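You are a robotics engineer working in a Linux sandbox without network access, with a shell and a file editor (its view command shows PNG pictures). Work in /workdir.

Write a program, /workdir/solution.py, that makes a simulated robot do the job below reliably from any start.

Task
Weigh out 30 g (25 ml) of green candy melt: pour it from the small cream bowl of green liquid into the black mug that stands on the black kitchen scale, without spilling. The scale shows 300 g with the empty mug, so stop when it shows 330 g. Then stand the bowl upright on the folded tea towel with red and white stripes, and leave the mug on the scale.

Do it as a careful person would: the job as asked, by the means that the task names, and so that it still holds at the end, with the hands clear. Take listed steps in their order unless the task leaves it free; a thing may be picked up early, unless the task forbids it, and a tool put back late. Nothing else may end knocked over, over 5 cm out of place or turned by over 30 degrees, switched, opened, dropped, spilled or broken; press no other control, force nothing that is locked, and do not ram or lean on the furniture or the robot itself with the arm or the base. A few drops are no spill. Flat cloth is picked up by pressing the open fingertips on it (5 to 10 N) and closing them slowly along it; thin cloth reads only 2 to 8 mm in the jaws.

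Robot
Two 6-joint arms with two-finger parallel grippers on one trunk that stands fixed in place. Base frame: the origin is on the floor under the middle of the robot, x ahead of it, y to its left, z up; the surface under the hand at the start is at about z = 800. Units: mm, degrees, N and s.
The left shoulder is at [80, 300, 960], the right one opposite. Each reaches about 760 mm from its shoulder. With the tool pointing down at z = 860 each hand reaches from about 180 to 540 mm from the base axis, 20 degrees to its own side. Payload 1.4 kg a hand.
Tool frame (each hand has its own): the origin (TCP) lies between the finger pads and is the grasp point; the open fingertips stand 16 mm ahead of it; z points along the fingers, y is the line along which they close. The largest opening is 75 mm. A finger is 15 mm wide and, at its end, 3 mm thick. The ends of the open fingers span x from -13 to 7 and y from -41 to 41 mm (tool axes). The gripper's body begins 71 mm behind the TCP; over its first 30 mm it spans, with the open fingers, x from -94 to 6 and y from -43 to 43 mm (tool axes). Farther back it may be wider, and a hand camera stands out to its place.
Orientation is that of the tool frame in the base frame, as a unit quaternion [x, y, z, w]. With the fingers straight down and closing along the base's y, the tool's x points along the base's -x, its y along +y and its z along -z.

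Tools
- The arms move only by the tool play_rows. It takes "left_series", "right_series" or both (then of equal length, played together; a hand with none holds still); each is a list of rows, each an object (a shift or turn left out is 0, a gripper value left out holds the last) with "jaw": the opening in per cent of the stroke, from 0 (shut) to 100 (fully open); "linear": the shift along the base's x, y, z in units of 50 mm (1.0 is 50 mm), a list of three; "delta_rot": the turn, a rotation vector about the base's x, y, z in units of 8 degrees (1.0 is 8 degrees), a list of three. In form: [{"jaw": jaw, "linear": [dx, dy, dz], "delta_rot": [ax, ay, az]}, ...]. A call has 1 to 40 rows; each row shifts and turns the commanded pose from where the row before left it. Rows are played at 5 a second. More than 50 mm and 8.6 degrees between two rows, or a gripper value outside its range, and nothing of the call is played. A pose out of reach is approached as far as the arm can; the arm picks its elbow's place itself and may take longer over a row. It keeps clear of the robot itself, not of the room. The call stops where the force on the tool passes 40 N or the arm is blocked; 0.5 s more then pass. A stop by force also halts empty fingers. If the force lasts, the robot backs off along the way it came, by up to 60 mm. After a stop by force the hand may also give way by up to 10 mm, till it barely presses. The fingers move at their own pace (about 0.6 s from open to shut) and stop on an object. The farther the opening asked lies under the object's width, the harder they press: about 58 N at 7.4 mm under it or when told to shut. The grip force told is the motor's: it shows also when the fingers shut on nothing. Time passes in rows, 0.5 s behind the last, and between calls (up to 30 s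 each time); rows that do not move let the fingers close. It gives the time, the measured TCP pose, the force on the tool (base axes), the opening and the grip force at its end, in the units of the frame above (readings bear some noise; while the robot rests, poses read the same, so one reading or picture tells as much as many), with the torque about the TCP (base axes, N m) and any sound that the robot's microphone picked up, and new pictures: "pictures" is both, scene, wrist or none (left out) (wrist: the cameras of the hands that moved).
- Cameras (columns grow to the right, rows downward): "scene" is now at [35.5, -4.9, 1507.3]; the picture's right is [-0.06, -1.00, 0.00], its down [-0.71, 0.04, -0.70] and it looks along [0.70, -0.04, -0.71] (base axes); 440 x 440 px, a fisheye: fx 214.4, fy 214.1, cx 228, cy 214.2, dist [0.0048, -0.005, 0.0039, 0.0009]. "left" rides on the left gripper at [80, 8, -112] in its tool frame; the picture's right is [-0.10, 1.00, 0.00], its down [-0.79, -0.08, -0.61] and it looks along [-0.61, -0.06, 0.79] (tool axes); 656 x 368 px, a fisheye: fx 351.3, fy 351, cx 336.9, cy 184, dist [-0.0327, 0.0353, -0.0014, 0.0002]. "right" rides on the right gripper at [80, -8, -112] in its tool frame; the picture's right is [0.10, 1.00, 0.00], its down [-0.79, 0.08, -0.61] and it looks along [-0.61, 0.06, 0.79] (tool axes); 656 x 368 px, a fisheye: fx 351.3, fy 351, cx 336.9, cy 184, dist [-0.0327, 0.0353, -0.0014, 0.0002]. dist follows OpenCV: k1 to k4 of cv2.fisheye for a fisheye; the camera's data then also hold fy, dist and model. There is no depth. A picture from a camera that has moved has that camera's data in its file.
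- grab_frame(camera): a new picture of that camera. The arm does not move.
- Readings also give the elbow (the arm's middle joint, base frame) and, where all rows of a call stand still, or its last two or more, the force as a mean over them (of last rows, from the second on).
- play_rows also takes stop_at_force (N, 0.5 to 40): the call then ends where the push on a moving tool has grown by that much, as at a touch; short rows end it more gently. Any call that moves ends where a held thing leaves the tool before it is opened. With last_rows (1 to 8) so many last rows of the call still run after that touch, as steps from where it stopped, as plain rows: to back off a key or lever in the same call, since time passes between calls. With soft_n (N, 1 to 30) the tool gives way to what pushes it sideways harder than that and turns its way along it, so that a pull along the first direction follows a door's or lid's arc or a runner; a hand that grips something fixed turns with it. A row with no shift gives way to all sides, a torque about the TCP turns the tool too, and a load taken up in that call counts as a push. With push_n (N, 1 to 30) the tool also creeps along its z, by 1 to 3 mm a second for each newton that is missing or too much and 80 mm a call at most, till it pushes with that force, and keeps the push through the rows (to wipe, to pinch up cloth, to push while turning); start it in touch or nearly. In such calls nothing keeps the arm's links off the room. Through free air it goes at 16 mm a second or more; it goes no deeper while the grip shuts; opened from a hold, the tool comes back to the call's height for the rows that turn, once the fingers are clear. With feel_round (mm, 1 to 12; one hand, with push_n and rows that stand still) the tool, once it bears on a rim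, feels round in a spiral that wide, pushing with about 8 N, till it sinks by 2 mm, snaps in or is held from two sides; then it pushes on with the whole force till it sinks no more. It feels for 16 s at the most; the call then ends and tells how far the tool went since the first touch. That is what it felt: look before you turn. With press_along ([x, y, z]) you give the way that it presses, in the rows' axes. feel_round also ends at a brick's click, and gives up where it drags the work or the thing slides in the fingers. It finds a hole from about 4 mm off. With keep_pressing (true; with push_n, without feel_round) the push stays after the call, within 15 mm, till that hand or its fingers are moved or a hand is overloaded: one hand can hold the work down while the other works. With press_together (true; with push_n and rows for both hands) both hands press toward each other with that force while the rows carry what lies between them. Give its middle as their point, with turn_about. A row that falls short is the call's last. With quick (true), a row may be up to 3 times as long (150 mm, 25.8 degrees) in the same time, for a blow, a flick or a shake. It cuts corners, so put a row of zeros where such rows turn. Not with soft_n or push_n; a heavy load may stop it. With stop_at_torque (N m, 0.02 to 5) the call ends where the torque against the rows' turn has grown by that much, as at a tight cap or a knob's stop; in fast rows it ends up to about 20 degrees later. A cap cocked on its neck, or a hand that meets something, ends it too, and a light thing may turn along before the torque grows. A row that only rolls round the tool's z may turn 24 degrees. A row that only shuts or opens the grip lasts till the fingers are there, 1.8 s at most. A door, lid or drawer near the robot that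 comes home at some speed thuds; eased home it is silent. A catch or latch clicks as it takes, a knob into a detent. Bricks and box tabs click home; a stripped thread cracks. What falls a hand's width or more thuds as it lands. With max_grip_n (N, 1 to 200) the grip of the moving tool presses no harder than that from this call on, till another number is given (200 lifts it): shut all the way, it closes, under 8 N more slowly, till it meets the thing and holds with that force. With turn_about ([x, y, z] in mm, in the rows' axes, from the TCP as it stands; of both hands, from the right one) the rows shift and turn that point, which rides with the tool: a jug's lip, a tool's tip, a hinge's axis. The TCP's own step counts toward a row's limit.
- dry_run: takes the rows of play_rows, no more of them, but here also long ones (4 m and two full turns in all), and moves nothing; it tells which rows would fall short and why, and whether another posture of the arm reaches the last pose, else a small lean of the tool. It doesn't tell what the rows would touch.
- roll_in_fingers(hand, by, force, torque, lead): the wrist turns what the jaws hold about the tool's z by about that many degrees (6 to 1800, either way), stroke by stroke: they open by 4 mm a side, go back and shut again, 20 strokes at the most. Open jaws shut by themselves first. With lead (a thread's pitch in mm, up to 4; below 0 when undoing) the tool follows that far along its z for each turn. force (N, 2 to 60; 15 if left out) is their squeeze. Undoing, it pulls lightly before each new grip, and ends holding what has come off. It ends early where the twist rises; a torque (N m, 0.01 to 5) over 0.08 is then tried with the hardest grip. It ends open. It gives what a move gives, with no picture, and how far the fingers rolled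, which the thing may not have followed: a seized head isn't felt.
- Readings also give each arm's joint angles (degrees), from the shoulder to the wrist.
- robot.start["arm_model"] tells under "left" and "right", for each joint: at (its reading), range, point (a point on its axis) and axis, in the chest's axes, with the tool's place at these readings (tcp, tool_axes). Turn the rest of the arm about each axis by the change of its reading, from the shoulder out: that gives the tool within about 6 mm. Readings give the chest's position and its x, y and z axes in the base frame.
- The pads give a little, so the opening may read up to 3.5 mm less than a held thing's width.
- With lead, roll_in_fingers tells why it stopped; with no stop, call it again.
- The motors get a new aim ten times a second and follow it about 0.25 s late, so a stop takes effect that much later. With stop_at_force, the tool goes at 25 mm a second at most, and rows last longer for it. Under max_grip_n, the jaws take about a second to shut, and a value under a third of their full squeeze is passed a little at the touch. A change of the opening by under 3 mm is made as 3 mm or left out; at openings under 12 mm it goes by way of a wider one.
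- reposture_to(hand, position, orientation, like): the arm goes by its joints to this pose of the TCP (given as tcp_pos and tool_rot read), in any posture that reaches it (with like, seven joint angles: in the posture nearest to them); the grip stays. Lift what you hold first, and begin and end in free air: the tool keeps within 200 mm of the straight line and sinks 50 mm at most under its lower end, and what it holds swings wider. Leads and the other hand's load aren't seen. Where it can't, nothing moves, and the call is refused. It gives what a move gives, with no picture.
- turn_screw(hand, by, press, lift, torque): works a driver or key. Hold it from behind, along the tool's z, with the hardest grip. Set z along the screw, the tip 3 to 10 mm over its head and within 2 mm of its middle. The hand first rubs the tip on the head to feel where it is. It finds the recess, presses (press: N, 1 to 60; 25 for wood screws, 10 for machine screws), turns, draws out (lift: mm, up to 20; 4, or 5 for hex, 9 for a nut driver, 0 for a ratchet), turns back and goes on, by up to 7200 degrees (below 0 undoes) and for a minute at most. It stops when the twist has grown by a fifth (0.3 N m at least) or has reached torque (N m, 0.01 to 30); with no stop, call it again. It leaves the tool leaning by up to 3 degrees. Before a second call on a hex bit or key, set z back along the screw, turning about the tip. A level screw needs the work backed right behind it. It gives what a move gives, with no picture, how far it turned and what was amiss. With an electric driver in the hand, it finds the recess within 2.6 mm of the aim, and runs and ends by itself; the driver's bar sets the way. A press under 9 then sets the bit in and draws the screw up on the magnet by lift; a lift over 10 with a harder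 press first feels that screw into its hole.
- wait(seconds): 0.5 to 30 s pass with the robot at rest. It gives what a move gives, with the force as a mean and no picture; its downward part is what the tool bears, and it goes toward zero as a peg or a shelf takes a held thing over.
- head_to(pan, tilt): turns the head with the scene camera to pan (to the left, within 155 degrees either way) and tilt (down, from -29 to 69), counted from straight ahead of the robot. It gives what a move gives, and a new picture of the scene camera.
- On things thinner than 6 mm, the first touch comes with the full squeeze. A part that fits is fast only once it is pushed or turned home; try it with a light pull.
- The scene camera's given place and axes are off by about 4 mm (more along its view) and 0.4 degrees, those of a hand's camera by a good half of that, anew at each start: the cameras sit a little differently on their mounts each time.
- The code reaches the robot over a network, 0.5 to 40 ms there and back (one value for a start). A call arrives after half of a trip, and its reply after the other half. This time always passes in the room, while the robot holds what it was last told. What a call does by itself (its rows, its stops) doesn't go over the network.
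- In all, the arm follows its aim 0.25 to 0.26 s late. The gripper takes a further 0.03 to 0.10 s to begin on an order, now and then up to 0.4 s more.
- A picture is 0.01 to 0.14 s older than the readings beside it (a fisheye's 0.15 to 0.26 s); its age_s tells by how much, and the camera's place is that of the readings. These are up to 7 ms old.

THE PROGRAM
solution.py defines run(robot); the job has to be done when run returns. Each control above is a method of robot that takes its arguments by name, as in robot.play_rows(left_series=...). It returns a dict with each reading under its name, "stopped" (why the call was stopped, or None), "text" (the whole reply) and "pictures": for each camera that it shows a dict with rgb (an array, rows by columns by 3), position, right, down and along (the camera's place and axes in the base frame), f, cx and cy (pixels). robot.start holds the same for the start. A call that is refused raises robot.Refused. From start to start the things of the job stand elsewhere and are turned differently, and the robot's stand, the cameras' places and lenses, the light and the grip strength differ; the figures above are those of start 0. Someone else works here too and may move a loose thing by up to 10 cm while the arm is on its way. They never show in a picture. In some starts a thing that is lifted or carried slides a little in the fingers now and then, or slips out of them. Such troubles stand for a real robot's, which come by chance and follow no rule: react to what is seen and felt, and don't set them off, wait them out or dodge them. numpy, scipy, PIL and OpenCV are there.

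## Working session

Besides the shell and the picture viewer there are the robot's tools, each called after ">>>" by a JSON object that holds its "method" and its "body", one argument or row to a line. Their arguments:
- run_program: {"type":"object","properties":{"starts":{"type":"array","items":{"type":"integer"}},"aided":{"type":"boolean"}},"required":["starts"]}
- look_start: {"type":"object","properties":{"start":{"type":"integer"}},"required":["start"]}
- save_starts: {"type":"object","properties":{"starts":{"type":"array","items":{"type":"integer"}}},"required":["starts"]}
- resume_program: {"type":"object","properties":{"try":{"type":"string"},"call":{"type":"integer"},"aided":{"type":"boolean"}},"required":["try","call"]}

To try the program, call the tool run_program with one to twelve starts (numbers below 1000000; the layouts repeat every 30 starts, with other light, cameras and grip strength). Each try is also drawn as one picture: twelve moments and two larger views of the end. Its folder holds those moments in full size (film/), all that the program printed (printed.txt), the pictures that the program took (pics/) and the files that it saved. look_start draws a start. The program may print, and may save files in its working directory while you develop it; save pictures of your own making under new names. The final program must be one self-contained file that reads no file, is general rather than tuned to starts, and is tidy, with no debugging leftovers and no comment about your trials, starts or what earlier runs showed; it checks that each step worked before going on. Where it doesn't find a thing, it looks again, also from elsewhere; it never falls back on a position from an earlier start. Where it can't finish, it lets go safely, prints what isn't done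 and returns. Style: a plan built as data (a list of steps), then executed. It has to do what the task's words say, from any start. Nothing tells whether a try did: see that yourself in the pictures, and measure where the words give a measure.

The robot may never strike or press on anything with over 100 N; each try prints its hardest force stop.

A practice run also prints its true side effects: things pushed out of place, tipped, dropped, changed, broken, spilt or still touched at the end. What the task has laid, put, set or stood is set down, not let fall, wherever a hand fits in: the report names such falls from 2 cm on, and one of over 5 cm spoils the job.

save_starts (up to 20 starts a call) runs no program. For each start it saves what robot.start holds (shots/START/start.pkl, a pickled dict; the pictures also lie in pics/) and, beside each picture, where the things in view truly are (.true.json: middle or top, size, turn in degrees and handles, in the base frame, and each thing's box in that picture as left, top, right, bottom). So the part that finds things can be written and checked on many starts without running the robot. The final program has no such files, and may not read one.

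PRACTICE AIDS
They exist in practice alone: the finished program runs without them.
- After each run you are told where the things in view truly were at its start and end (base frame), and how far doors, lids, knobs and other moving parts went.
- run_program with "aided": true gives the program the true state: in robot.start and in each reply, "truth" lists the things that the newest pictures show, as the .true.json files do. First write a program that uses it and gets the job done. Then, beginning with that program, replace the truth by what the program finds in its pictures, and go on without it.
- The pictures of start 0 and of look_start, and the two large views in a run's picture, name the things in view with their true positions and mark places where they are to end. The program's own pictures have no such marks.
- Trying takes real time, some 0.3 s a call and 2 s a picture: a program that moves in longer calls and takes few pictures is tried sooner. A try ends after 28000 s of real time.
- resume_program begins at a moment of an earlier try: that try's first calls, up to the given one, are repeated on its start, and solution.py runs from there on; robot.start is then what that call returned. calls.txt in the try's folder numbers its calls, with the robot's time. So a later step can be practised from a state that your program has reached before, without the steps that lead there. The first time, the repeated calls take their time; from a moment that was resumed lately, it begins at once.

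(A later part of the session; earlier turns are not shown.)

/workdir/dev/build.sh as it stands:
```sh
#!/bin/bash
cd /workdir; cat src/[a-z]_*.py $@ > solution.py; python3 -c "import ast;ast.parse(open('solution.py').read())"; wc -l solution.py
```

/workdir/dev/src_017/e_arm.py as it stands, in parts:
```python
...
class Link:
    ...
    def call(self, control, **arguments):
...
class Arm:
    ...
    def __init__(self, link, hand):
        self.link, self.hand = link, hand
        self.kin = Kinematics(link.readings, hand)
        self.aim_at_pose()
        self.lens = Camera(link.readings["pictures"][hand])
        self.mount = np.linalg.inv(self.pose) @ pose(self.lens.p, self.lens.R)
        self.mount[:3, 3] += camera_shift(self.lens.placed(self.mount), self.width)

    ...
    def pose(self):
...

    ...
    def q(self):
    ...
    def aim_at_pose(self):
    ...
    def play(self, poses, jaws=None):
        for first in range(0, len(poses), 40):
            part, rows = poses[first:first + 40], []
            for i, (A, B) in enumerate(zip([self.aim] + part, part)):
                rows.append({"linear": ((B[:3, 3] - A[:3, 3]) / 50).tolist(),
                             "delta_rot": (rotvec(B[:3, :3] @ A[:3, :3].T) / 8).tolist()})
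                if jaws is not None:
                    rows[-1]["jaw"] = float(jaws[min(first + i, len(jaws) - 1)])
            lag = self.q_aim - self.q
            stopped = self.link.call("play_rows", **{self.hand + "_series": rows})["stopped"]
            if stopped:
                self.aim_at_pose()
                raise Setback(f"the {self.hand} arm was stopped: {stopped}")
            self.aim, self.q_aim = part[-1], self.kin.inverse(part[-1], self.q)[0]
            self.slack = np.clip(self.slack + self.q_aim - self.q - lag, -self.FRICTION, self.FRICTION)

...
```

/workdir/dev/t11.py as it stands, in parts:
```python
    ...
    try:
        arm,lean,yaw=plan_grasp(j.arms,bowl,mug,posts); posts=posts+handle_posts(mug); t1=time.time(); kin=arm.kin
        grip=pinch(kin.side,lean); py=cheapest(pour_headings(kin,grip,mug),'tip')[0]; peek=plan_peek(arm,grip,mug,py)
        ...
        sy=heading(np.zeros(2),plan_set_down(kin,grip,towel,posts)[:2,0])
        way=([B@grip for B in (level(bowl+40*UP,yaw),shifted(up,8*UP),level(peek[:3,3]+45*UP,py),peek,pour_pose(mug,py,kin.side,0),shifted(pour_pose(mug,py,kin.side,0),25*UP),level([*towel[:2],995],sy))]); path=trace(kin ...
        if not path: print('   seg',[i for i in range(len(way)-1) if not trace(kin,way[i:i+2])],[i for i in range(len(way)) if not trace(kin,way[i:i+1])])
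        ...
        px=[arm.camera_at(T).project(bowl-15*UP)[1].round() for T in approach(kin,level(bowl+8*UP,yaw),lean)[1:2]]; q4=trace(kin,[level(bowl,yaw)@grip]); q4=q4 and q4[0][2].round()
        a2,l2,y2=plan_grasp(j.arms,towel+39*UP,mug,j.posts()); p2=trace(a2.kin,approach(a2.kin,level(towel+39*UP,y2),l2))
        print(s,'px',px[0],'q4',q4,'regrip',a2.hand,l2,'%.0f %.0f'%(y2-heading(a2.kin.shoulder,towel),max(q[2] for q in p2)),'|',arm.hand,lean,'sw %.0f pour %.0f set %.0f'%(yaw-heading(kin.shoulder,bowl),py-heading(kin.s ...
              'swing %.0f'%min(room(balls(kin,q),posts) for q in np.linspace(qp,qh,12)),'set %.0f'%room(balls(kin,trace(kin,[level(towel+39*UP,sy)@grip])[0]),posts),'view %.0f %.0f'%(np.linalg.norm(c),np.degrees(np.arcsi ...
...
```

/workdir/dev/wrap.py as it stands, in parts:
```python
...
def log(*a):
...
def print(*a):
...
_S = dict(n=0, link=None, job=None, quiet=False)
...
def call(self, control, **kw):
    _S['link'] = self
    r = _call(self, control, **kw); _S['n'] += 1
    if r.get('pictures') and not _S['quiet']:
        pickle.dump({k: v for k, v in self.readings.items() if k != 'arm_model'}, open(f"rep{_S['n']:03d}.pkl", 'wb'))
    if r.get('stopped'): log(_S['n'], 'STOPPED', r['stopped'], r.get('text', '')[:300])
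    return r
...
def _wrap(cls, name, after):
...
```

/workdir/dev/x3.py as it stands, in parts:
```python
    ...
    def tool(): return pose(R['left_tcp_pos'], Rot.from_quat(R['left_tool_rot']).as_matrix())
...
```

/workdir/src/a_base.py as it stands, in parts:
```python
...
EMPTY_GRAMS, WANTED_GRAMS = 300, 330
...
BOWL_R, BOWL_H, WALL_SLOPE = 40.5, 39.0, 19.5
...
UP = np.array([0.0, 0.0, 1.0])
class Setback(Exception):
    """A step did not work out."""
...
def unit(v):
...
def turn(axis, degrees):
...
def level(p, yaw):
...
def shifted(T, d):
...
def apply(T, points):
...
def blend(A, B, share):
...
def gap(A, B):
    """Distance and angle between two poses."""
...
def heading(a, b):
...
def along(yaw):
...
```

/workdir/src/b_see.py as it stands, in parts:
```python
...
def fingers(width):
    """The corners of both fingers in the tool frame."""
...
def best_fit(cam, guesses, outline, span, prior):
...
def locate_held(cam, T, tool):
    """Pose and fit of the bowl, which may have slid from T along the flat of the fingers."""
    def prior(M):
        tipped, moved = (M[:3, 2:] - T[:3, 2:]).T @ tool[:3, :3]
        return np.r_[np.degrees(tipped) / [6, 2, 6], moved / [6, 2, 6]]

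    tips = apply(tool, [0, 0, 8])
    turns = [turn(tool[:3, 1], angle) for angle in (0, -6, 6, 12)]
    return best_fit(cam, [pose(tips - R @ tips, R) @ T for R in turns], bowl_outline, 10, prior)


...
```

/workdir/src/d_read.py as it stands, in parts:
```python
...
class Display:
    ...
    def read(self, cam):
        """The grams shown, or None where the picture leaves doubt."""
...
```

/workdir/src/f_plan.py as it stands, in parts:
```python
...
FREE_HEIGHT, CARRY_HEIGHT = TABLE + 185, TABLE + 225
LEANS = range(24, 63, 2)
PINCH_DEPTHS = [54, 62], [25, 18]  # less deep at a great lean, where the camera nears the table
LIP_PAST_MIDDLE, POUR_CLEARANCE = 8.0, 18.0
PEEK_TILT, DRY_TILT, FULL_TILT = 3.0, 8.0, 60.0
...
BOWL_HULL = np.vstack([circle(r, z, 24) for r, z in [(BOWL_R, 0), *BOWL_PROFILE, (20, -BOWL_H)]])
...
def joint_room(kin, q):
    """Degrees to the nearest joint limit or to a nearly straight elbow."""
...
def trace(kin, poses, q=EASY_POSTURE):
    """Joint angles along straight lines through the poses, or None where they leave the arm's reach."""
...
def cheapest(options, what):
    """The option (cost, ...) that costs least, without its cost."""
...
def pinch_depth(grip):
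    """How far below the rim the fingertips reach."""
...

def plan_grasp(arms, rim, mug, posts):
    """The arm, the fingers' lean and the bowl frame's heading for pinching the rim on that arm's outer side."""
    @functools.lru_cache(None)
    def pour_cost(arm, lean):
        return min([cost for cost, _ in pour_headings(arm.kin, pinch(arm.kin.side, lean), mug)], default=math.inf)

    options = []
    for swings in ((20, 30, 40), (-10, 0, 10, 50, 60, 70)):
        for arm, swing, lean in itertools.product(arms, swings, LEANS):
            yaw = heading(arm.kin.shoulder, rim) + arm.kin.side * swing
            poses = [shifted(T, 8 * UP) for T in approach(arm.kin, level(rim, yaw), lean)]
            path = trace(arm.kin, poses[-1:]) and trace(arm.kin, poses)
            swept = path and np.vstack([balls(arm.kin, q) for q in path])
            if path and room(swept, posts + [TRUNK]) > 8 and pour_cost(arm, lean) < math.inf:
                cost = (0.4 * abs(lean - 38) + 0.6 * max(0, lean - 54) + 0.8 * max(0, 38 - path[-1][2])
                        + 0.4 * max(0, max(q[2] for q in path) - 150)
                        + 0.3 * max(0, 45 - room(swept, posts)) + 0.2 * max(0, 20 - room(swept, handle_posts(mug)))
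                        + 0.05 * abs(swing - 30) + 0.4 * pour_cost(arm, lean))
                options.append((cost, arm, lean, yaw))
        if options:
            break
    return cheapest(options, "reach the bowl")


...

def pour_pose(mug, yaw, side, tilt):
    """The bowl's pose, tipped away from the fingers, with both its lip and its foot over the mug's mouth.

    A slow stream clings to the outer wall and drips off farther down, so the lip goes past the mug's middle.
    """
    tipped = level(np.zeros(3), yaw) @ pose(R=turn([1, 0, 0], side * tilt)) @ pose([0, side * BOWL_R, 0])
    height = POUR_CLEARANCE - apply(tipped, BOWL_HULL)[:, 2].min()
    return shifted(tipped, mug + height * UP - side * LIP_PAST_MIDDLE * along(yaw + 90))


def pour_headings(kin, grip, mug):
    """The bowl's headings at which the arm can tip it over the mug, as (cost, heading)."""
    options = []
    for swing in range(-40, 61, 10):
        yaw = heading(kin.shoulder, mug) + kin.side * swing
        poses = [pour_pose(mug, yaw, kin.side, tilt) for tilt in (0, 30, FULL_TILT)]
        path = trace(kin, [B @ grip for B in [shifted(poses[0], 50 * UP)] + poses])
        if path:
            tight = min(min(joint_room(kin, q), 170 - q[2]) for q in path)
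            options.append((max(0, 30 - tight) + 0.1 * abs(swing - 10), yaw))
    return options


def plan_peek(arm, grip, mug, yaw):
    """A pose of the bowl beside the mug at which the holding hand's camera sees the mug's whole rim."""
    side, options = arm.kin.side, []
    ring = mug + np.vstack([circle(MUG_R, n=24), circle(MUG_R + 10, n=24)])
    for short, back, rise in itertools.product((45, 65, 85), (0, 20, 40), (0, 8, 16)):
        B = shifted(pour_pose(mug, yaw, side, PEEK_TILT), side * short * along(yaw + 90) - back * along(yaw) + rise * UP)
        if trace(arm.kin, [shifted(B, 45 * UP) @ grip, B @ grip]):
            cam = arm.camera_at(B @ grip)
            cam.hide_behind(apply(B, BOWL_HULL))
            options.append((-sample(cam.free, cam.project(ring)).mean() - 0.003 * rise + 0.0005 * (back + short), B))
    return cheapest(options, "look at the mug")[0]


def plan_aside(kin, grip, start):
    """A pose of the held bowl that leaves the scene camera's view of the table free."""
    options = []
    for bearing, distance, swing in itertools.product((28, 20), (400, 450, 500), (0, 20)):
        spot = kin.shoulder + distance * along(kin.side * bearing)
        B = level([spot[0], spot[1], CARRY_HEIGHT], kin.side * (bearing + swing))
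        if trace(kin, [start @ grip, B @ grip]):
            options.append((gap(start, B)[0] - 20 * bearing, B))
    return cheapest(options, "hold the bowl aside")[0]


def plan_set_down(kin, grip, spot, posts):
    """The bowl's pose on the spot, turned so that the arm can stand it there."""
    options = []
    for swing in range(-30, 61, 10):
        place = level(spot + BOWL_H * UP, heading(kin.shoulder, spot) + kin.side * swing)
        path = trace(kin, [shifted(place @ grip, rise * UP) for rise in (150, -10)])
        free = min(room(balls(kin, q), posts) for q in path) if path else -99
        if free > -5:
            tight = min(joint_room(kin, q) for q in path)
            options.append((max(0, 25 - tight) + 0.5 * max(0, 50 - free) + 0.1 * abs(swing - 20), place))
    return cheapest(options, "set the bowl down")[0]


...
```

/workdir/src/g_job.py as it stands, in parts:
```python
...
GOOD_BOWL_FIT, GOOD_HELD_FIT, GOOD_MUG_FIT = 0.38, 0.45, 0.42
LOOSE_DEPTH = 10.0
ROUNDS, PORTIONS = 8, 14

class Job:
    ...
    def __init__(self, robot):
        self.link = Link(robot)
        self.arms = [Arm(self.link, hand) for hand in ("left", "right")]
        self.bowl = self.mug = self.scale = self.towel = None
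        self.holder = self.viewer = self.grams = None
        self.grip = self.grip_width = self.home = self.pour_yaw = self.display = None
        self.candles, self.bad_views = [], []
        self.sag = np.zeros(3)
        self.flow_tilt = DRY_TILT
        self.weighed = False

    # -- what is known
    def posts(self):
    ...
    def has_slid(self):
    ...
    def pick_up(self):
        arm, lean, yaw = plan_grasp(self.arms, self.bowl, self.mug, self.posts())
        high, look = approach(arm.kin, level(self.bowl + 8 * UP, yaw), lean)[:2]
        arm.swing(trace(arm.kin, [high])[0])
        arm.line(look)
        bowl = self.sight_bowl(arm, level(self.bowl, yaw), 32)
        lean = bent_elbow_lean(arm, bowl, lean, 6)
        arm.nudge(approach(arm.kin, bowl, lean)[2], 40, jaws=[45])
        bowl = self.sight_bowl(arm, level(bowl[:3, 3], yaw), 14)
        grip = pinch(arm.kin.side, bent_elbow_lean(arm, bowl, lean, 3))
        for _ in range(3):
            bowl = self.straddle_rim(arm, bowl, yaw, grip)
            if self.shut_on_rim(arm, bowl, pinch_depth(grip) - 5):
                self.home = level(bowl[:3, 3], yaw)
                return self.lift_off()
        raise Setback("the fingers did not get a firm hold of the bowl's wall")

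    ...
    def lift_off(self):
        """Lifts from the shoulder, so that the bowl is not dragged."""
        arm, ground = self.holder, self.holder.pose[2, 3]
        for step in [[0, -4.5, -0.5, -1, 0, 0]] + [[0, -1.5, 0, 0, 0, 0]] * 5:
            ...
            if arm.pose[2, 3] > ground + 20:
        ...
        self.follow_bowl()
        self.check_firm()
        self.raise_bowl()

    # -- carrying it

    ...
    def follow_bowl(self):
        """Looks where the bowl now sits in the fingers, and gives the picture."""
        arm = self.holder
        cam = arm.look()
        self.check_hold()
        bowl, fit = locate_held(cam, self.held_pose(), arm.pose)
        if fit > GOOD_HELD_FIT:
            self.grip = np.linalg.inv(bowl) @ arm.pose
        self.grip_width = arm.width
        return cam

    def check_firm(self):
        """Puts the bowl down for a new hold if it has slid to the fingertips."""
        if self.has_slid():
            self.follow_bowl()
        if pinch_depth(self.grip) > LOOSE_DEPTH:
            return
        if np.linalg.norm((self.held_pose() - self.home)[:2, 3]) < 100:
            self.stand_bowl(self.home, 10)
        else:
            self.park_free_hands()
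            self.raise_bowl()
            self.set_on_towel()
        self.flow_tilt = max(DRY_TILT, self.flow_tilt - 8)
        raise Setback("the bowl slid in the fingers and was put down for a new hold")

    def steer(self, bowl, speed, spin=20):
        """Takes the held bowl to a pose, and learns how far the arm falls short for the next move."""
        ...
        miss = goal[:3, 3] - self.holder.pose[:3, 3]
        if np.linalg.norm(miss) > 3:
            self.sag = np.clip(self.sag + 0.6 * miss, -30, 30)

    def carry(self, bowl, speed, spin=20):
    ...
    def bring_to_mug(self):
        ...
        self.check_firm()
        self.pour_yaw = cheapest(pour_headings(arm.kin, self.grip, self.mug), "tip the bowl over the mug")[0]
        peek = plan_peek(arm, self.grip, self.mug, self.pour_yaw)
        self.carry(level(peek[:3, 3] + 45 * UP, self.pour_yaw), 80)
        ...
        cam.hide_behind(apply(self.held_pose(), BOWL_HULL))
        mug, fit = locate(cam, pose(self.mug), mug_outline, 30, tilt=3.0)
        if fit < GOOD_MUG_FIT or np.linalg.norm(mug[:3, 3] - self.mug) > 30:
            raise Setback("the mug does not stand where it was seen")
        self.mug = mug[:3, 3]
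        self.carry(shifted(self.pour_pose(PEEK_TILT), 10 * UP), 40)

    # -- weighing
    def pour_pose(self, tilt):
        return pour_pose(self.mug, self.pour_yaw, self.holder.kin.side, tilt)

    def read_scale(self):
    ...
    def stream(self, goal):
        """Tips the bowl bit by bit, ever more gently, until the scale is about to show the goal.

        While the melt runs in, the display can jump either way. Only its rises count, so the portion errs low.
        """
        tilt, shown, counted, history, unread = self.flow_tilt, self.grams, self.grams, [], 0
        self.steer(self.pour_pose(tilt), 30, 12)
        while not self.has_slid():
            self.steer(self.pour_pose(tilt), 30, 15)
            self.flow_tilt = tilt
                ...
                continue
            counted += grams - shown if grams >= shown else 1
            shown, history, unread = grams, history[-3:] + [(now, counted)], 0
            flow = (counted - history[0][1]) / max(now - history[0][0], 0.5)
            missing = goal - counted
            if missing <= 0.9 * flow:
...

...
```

```bash
cd /workdir; cp -r src dev/src_020; python3 - <<'EOF'
import re
def sub(f, a, b, n=1):
    s=open(f).read(); assert s.count(a)>=1, (f,a); assert n!=1 or s.count(a)==1, (f,a,s.count(a)); open(f,'w').write(s.replace(a,b))
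B,E,F,G=['src/'+x for x in ('b_see.py','e_arm.py','f_plan.py','g_job.py')]
sub(B,'''    tips = apply(tool, [0, 0, 8])
    turns = [turn(tool[:3, 1], angle) for angle in (0, -6, 6, 12)]
    return best_fit(cam, [pose(tips - R @ tips, R) @ T for R in turns], bowl_outline, 10, prior)
''','''    tips, normal, guesses = apply(tool, [0, 0, 8]), tool[:3, 1], []
    down_wall = unit(np.cross(normal, np.cross(normal, T[:3, 2])))
    for angle, slide in [(0, 0), (-6, 0), (6, 0), (12, 0), (0, 12), (12, 12), (0, 22), (12, 22)]:
        R = turn(normal, angle)
        guesses.append(pose(tips - R @ tips + slide * down_wall, R) @ T)
    return best_fit(cam, guesses, bowl_outline, 10, prior)
''')
sub(E,'''        self.aim_at_pose()
        self.lens =''','''        self.aim_at_pose()
        self.fell_short = False
        self.lens =''')
sub(E,'''            stopped = self.link.call("play_rows", **{self.hand + "_series": rows})["stopped"]
            if stopped:
                self.aim_at_pose()
                raise Setback(f"the {self.hand} arm was stopped: {stopped}")
''','''            reply = self.link.call("play_rows", **{self.hand + "_series": rows})
            self.fell_short = any("out of reach" in name for name in reply)
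            if reply["stopped"]:
                self.aim_at_pose()
                raise Setback(f"the {self.hand} arm was stopped: {reply['stopped']}")
            if self.fell_short:
                return self.aim_at_pose()
''')
sub(F,'''PINCH_DEPTHS = [54, 62], [25, 18]  # less deep at a great lean, where the camera nears the table''',
'''PINCH_DEPTHS = [40, 52, 62], [25, 22, 18]  # less deep at a great lean, where the wall's curve wedges the fingers''')
sub(F,'''def plan_grasp(arms, rim, mug, posts):
    """The arm, the fingers' lean and the bowl frame's heading for pinching the rim on that arm's outer side."""''',
'''def plan_grasp(arms, rim, mug, posts, failed):
    """The arm, the fingers' lean and their swing, unlike those that failed, for pinching the rim on that arm's side."""''')
sub(F,'''                        + 0.05 * abs(swing - 30) + 0.4 * pour_cost(arm, lean))
                options.append((cost, arm, lean, yaw))''','''                        + 0.05 * abs(swing - 30) + 0.4 * pour_cost(arm, lean) + 5 * failed.count((arm, swing)))
                options.append((cost, arm, lean, swing))''')
sub(F,'''def pour_pose(mug, yaw, side, tilt):
    """The bowl's pose, tipped away from the fingers, with both its lip and its foot over the mug's mouth.

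    A slow stream clings to the outer wall and drips off farther down, so the lip goes past the mug's middle.
    """
    tipped = level(np.zeros(3), yaw) @ pose(R=turn([1, 0, 0], side * tilt)) @ pose([0, side * BOWL_R, 0])
    height = POUR_CLEARANCE - apply(tipped, BOWL_HULL)[:, 2].min()
    return shifted(tipped, mug + height * UP - side * LIP_PAST_MIDDLE * along(yaw + 90))
''','''def pour_pose(mug, yaw, way, tilt):
    """The bowl's pose, tipped towards the heading `way`, with both its lip and its foot over the mug's mouth.

    A slow stream clings to the outer wall and drips off farther down, so the lip goes past the mug's middle.
    """
    tipped = pose(R=turn(along(way + 90), tilt)) @ level(-BOWL_R * along(way), yaw)
    height = POUR_CLEARANCE - apply(tipped, BOWL_HULL)[:, 2].min()
    return shifted(tipped, mug + height * UP + LIP_PAST_MIDDLE * along(way))


def strain(kin, path):
    """A cost for coming near the joints' limits."""
    return max(0, 30 - min(min(joint_room(kin, q), 170 - q[2]) for q in path))
''')
sub(F,'''    """The bowl's headings at which the arm can tip it over the mug, as (cost, heading)."""''','''    """The bowl's headings at which the arm can tip it away from the fingers over the mug, as (cost, heading)."""''')
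sub(F,'''        poses = [pour_pose(mug, yaw, kin.side, tilt) for tilt in (0, 30, FULL_TILT)]
        path = trace(kin, [B @ grip for B in [shifted(poses[0], 50 * UP)] + poses])
        if path:
            tight = min(min(joint_room(kin, q), 170 - q[2]) for q in path)
            options.append((max(0, 30 - tight) + 0.1 * abs(swing - 10), yaw))
    return options
''','''        poses = [pour_pose(mug, yaw, yaw - 90 * kin.side, tilt) for tilt in (0, 30, FULL_TILT)]
        path = trace(kin, [B @ grip for B in [shifted(poses[0], 50 * UP)] + poses])
        if path:
            options.append((strain(kin, path) + 0.1 * abs(swing - 10), yaw))
    return options


def pour_ways(kin, grip, mug, yaw, tilts, present):
    """Headings to tip the bowl to, as (cost, heading). Tipping it partly back towards the wrist shortens the reach."""
    options = []
    for back in (0, 15, 30, 45):
        way = yaw - (90 + back) * kin.side
        path = trace(kin, [pour_pose(mug, yaw, way, tilt) @ grip for tilt in tilts])
        if path:
            options.append((strain(kin, path) + 0.1 * back + 6 * (way != present), way))
    return options
''')
sub(F,'''        B = shifted(pour_pose(mug, yaw, side, PEEK_TILT), side * short * along(yaw + 90) - back * along(yaw) + rise * UP)
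''','''        B = shifted(pour_pose(mug, yaw, way, PEEK_TILT), rise * UP - short * along(way) - back * along(yaw))
''')
sub(F,'''    side, options = arm.kin.side, []
    ring''','''    way, options = yaw - 90 * arm.kin.side, []
    ring''')
sub(F,'''    for bearing, distance, swing in itertools.product((28, 20), (400, 450, 500), (0, 20)):
        spot = kin.shoulder + distance * along(kin.side * bearing)
        B = level([spot[0], spot[1], CARRY_HEIGHT], kin.side * (bearing + swing))
        if trace(kin, [start @ grip, B @ grip]):
            options.append((gap(start, B)[0] - 20 * bearing, B))''','''    for bearing, distance, swing, drop in itertools.product((28, 20), (350, 400, 450, 500), (0, 20), (0, 30)):
        spot = kin.shoulder + distance * along(kin.side * bearing)
        B = level([spot[0], spot[1], CARRY_HEIGHT - drop], kin.side * (bearing + swing))
        if trace(kin, [blend(start, B, 0.3) @ grip, B @ grip]):
            options.append((gap(start, B)[0] - 20 * bearing + 10 * drop + max(0, 400 - distance), B))''')
sub(F,'for rise in (150, -10)]','for rise in (110, -10)]')

sub(G,'''LOOSE_DEPTH = 10.0
ROUNDS, PORTIONS = 8, 14''','''LOOSE_DEPTH, LOOSE_WIDTH = 10.0, 2.4
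ROUNDS, PORTIONS = 8, 12''')
sub(G,'''        self.holder = self.viewer = self.grams = None
        self.grip = self.grip_width = self.home = self.pour_yaw = self.display = None
        self.candles, self.bad_views = [], []
        self.sag = np.zeros(3)
        self.flow_tilt = DRY_TILT
        self.weighed = False
''','''        self.holder = self.viewer = self.display = None
        self.grip = self.grip_width = self.home = self.pour_yaw = self.pour_way = None
        self.candles, self.bad_grasps, self.bad_views = [], [], []
        self.sag, self.headroom = np.zeros(3), 0
        self.flow_tilt, self.grams = DRY_TILT, EMPTY_GRAMS
        self.weighed = False
''')
sub(G,'''        arm, lean, yaw = plan_grasp(self.arms, self.bowl, self.mug, self.posts())
''','''        arm, lean, swing = plan_grasp(self.arms, self.bowl, self.mug, self.posts(), self.bad_grasps)
        yaw = heading(arm.kin.shoulder, self.bowl) + arm.kin.side * swing
        self.bad_grasps.append((arm, swing))
''')
sub(G,'level(self.bowl, yaw), 32)','level(self.bowl, yaw), 45)')
sub(G,'''                self.home = level(bowl[:3, 3], yaw)
''','''                self.home, self.bad_grasps = level(bowl[:3, 3], yaw), []
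''')
sub(G,'''        if fit > GOOD_HELD_FIT:
            self.grip = np.linalg.inv(bowl) @ arm.pose
        self.grip_width = arm.width
        return cam

    def check_firm(self):
        """Puts the bowl down for a new hold if it has slid to the fingertips."""
        if self.has_slid():
            self.follow_bowl()
        if pinch_depth(self.grip) > LOOSE_DEPTH:
            return
        if np.linalg.norm''','''        if fit > GOOD_HELD_FIT:
            self.grip = np.linalg.inv(bowl) @ arm.pose
        elif arm.width < max(LOOSE_WIDTH, 0.6 * self.grip_width):
            self.grip = shifted(self.grip, (pinch_depth(self.grip) - LOOSE_DEPTH / 2) * UP)
        self.grip_width = arm.width
        return cam

    def check_firm(self):
        if self.has_slid():
            self.follow_bowl()
        if pinch_depth(self.grip) < LOOSE_DEPTH or self.holder.width < LOOSE_WIDTH:
            self.give_up_hold()

    def give_up_hold(self):
        """Puts the bowl down, so that it is picked up anew unless the melt is as good as weighed out."""
        self.weighed = self.grams >= WANTED_GRAMS - 1
        if np.linalg.norm''')
sub(G,'''        """Looks where the bowl now sits in the fingers, and gives the picture."""''','''        """Looks where the bowl now sits in the fingers, and gives the picture.

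        If the picture leaves doubt and the fingers have closed much further, the bowl counts as hanging by its rim.
        """''')
sub(G,'''        if np.linalg.norm(miss) > 3:
''','''        if np.linalg.norm(miss) > 3 and not self.holder.fell_short:
''')
sub(G,'''        self.pour_yaw = cheapest(pour_headings(arm.kin, self.grip, self.mug), "tip the bowl over the mug")[0]
        peek''','''        self.pour_yaw, self.pour_way = plan_pour_heading(arm.kin, self.grip, self.mug), None
        peek''')
sub(G,'''mug_outline, 30, tilt=3.0)
        if fit < GOOD_MUG_FIT or np.linalg.norm(mug[:3, 3] - self.mug) > 30:''','''mug_outline, 42, tilt=3.0)
        if fit < GOOD_MUG_FIT or np.linalg.norm(mug[:3, 3] - self.mug) > 42:''')
sub(G,'''        self.mug = mug[:3, 3]
        self.carry(''','''        self.mug = mug[:3, 3]
        self.choose_way()
        self.carry(''')
sub(G,'''        return pour_pose(self.mug, self.pour_yaw, self.holder.kin.side, tilt)
''','''        return pour_pose(self.mug + self.headroom * UP, self.pour_yaw, self.pour_way, tilt)

    def choose_way(self):
        """Chooses which way to tip the bowl as it now sits in the fingers."""
        tilts = np.linspace(max(PEEK_TILT, self.flow_tilt - 16), np.clip(self.flow_tilt + 10, 42, FULL_TILT), 3)
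        mug = self.mug + self.headroom * UP + self.sag
        options = pour_ways(self.holder.kin, self.grip, mug, self.pour_yaw, tilts, self.pour_way)
        if not options:
            self.give_up_hold()
        way = min(options)[1]
        if way != self.pour_way:
            self.pour_way, self.flow_tilt = way, max(DRY_TILT, self.flow_tilt - 4)
''')
sub(G,'''        While the melt runs in, the display can jump either way. Only its rises count, so the portion errs low.
        """
        tilt, shown, counted, history, unread = self.flow_tilt, self.grams, self.grams, [], 0
        self.steer(self.pour_pose(tilt), 30, 12)
        while not self.has_slid():''','''        While the melt runs in, the display can jump either way. Only its rises count, so the portion errs low.
        A leap of a few grams is partly the stream's push; a far greater one means that the bowl touches the mug.
        """
        tilt, shown, counted, history, unread, push = self.flow_tilt, self.grams, self.grams, [], 0, 0
        self.steer(self.pour_pose(tilt), 30, 12)
        while not self.has_slid() and not self.holder.fell_short:''')
sub(G,'''            counted += grams - shown if grams >= shown else 1
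''','''            if grams > shown + 20:
                self.headroom += 8
                return
            push = 2 if grams > shown + 3 else push
            counted += grams - shown if grams >= shown else 1
''')
sub(G,'missing = goal - counted','missing = goal + push - counted')
sub(G,'''            self.check_firm()
            try:
                self.stream(WANTED_GRAMS - (4 if''','''            self.check_firm()
            self.choose_way()
            try:
                self.stream(WANTED_GRAMS - (2 if''')
EOF
```

```text
(no output)
```

```bash
cd /workdir; python3 - <<'EOF'
def sub(f, a, b, n=1):
    s=open(f).read(); assert s.count(a)>=1, (f,a); assert n!=1 or s.count(a)==1, (f,a,s.count(a)); open(f,'w').write(s.replace(a,b))
B,E,F,G=['src/'+x for x in ('b_see.py','e_arm.py','f_plan.py','g_job.py')]
sub(F,'''        path = trace(kin, [B @ grip for B in [shifted(poses[0], 50 * UP)] + poses])
        if path:
            options.append((strain(kin, path) + 0.1 * abs(swing - 10), yaw))
''','''        if trace(kin, [shifted(poses[0], 15 * UP) @ grip]):
            path = trace(kin, [B @ grip for B in [shifted(poses[0], 50 * UP)] + poses])
            options.append(((strain(kin, path) if path else 80) + 0.1 * abs(swing - 10), yaw))
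''')
sub(F,'''    """The bowl's headings at which the arm can tip it away from the fingers over the mug, as (cost, heading)."""''',
'''    """The bowl's headings over the mug, as (cost, heading); cheap where the arm can tip it away from the fingers."""''')
sub(G,'''        self.pour_yaw, self.pour_way = plan_pour_heading(arm.kin, self.grip, self.mug), None
        peek = plan_peek(arm, self.grip, self.mug, self.pour_yaw)
''','''        try:
            self.pour_yaw, self.pour_way = cheapest(pour_headings(arm.kin, self.grip, self.mug), "reach the mug")[0], None
            peek = plan_peek(arm, self.grip, self.mug, self.pour_yaw)
        except Setback:
            self.give_up_hold()
''')
sub(G,'the bowl slid in the fingers and was put down for a new hold','the hold was no longer good, so the bowl was put down')
W='dev/wrap.py'
sub(W,"""    if r.get('stopped'):""","""    for k in r:
        if 'out of reach' in k: log(_S['n'], 'SHORT', r[k])
    if r.get('stopped'):""")
open(W,'a').write("""
_wrap(Job, 'choose_way', lambda j, r: log(_S['n'], 'way back', round(abs(j.pour_way - j.pour_yaw) - 90)))
""")
s=open('dev/t11.py').read()
s=s.replace("arm,lean,yaw=plan_grasp(j.arms,bowl,mug,posts);","arm,lean,yaw=plan_grasp(j.arms,bowl,mug,posts,[]); yaw=heading(arm.kin.shoulder,bowl)+arm.kin.side*yaw;").replace("pour_pose(mug,py,kin.side,","pour_pose(mug,py,py-90*kin.side,")
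s=s.replace("a2,l2,y2=plan_grasp(j.arms,towel+39*UP,mug,j.posts());","a2,l2,y2=plan_grasp(j.arms,towel+39*UP,mug,j.posts(),[]); y2=heading(a2.kin.shoulder,towel)+a2.kin.side*y2;")
s=s.replace("print(s,'px'","way=min(pour_ways(kin,grip,mug+10*UP,py,(3,22,42),None))[1]; print(s,'back',round(abs(way-py)-90),'px'")
open('dev/t11.py','w').write(s)
EOF
(python3 dev/t11.py $(seq 0 14) > /tmp/a.txt & python3 dev/t11.py $(seq 15 29) > /tmp/b.txt; wait); cat /tmp/a.txt /tmp/b.txt | cut -c1-200
```

```text
0 back 0 px 107.0 q4 39.0 regrip right 38 -30 117 | left 56 sw 30 pour 10 set 0 vis 1.00 path 48 swing 194 set 157 view 260 75 [-11  -5 134  55  55  78] t 1.4 5.0
1 back 0 px 98.0 q4 42.0 regrip right 38 -30 104 | left 48 sw 30 pour 10 set 10 vis 1.00 path 45 swing 207 set 208 view 260 75 [-11  -4 134  54  55  77] t 1.6 5.0
2 back 0 px 99.0 q4 64.0 regrip right 38 -30 132 | right 38 sw -30 pour -10 set -20 vis 1.00 path 43 swing 94 set 109 view 260 55 [55 31 93 24 63 87] t 3.0 4.7
3 back 0 px 94.0 q4 40.0 regrip right 38 -30 115 | right 46 sw -40 pour -10 set -20 vis 1.00 path 45 swing 110 set 103 view 260 55 [ 51  21 110  14  69  96] t 2.1 4.7
4 back 0 px 103.0 q4 37.0 regrip left 38 30 151 | left 54 sw 30 pour 10 set -10 vis 1.00 path 47 swing 177 set 174 view 230 65 [ 60  -4 137  20 110 -89] t 1.0 4.8
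5 back 0 px 114.0 q4 42.0 regrip right 38 -30 123 | left 56 sw 20 pour 10 set 20 vis 1.00 path 48 swing 156 set 164 view 260 75 [-20  -4 132  50  54  85] t 2.4 5.4
6 back 0 px 94.0 q4 39.0 regrip right 38 -30 142 | right 42 sw -40 pour -10 set -50 vis 1.00 path 44 swing 105 set 59 view 260 55 [ 55  28  99  16  71 100] t 1.7 4.9
7 back 0 px 107.0 q4 38.0 regrip left 38 30 143 | left 56 sw 30 pour 10 set 0 vis 1.00 path 48 swing 172 set 260 view 230 65 [ 61  -4 137  21 110 -89] t 1.0 4.6
8 back 0 px 95.0 q4 70.0 regrip right 38 -30 103 | right 38 sw -30 pour -10 set -20 vis 1.00 path 36 swing 67 set 123 view 260 55 [46 28 99 20 66 92] t 3.8 5.5
9 back 0 px 89.0 q4 69.0 regrip right 38 -30 141 | right 38 sw -40 pour -10 set -60 vis 1.00 path 39 swing 96 set 55 view 260 55 [55 31 95 23 63 87] t 3.1 5.3
10 back 0 px 90.0 q4 57.0 regrip right 38 -30 137 | right 38 sw -40 pour -10 set -20 vis 1.00 path 43 swing 84 set 96 view 260 55 [ 60  24 107  12  74 104] t 2.8 5.4
11 back 0 px 100.0 q4 41.0 regrip right 38 -30 127 | left 44 sw 30 pour 10 set 10 vis 1.00 path 44 swing 212 set 133 view 260 75 [-11  -5 133  55  55  77] t 2.6 6.2
12 back 0 px 111.0 q4 38.0 regrip right 38 -30 105 | left 62 sw 30 pour 10 set -10 vis 1.00 path 50 swing 166 set 143 view 230 65 [  3  -6 147  17  55  96] t 0.9 6.1
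13 back 0 px 102.0 q4 39.0 regrip right 38 -30 75 | left 46 sw 30 pour 10 set 20 vis 1.00 path 44 swing 149 set 231 view 230 65 [ 56   0 142  10 120 -97] t 2.3 6.1
14 back 0 px 99.0 q4 43.0 regrip right 38 -30 94 | left 40 sw 30 pour 10 set 10 vis 1.00 path 43 swing 217 set 263 view 260 65 [-16  -3 135  52  50  54] t 2.8 5.9
15 back 0 px 102.0 q4 52.0 regrip right 38 -30 128 | left 44 sw 30 pour 10 set 10 vis 1.00 path 44 swing 175 set 186 view 260 75 [-29  -8 137  66  57  56] t 3.2 5.1
16 back 0 px 90.0 q4 40.0 regrip right 38 -30 112 | left 40 sw 40 pour 10 set 20 vis 1.00 path 43 swing 190 set 123 view 230 65 [ 54 -14 146  19 107 -95] t 1.5 5.0
17 back 0 px 94.0 q4 75.0 regrip right 38 -30 126 | right 38 sw -30 pour -10 set -20 vis 1.00 path 43 swing 92 set 124 view 260 55 [ 60  24 107  12  74 104] t 3.5 4.6
18 back 0 px 86.0 q4 59.0 regrip right 38 -30 105 | right 38 sw -40 pour -10 set -20 vis 1.00 path 31 swing 85 set 105 view 260 55 [56 28 89 32 88 96] t 1.9 4.7
19 back 0 px 90.0 q4 70.0 regrip right 38 -30 102 | right 38 sw -40 pour -10 set -20 vis 1.00 path 27 swing 72 set 129 view 260 55 [46 28 99 20 66 92] t 2.2 5.1
20 back 0 px 101.0 q4 37.0 regrip right 38 -30 101 | right 54 sw -40 pour -10 set -40 vis 1.00 path 28 swing 83 set 58 view 230 65 [  63   29   96   25  104 -100] t 1.1 5.0
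21 back 0 px 104.0 q4 39.0 regrip right 38 -30 96 | left 46 sw 30 pour 10 set -10 vis 1.00 path 45 swing 166 set 254 view 260 75 [-11  -5 133  55  55  77] t 2.7 5.4
22 back 0 px 97.0 q4 55.0 regrip right 38 -30 106 | left 40 sw 30 pour 10 set 20 vis 1.00 path 43 swing 164 set 209 view 260 65 [-16  -3 135  52  50  54] t 4.0 6.3
23 back 0 px 90.0 q4 39.0 regrip left 38 30 147 | left 44 sw 40 pour 10 set 20 vis 1.00 path 44 swing 173 set 171 view 230 65 [ 60  -4 137  20 109 -89] t 1.6 5.6
24 back 0 px 92.0 q4 41.0 regrip right 38 -30 110 | left 44 sw 40 pour 10 set 0 vis 1.00 path 44 swing 171 set 163 view 260 65 [ -8  -5 143  40  45  81] t 1.8 5.7
25 back 0 px 97.0 q4 43.0 regrip right 38 -30 125 | right 48 sw -40 pour -10 set -20 vis 1.00 path 45 swing 95 set 95 view 260 55 [ 51  21 110  14  69  96] t 1.8 5.5
26 back 0 px 96.0 q4 61.0 regrip right 38 -30 111 | right 38 sw -30 pour -10 set -20 vis 1.00 path 43 swing 90 set 114 view 260 55 [ 45  14 118  14  66  91] t 4.3 5.6
27 back 0 px 100.0 q4 52.0 regrip right 38 -30 110 | left 40 sw 30 pour 10 set 20 vis 1.00 path 43 swing 229 set 191 view 260 65 [-15  -3 136  52  50  54] t 3.2 6.5
28 back 0 px 102.0 q4 41.0 regrip right 38 -30 108 | right 48 sw -30 pour -10 set -20 vis 1.00 path 45 swing 92 set 135 view 260 55 [50 35 88 22 68 96] t 2.0 5.3
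29 back 0 px 101.0 q4 58.0 regrip right 38 -30 125 | left 40 sw 30 pour 10 set 20 vis 1.00 path 43 swing 236 set 128 view 260 65 [ -7  -7 133  51  57  50] t 2.9 5.8
```

```bash
cd /workdir; dev/build.sh dev/wrap.py
```

```text
1478 solution.py
```

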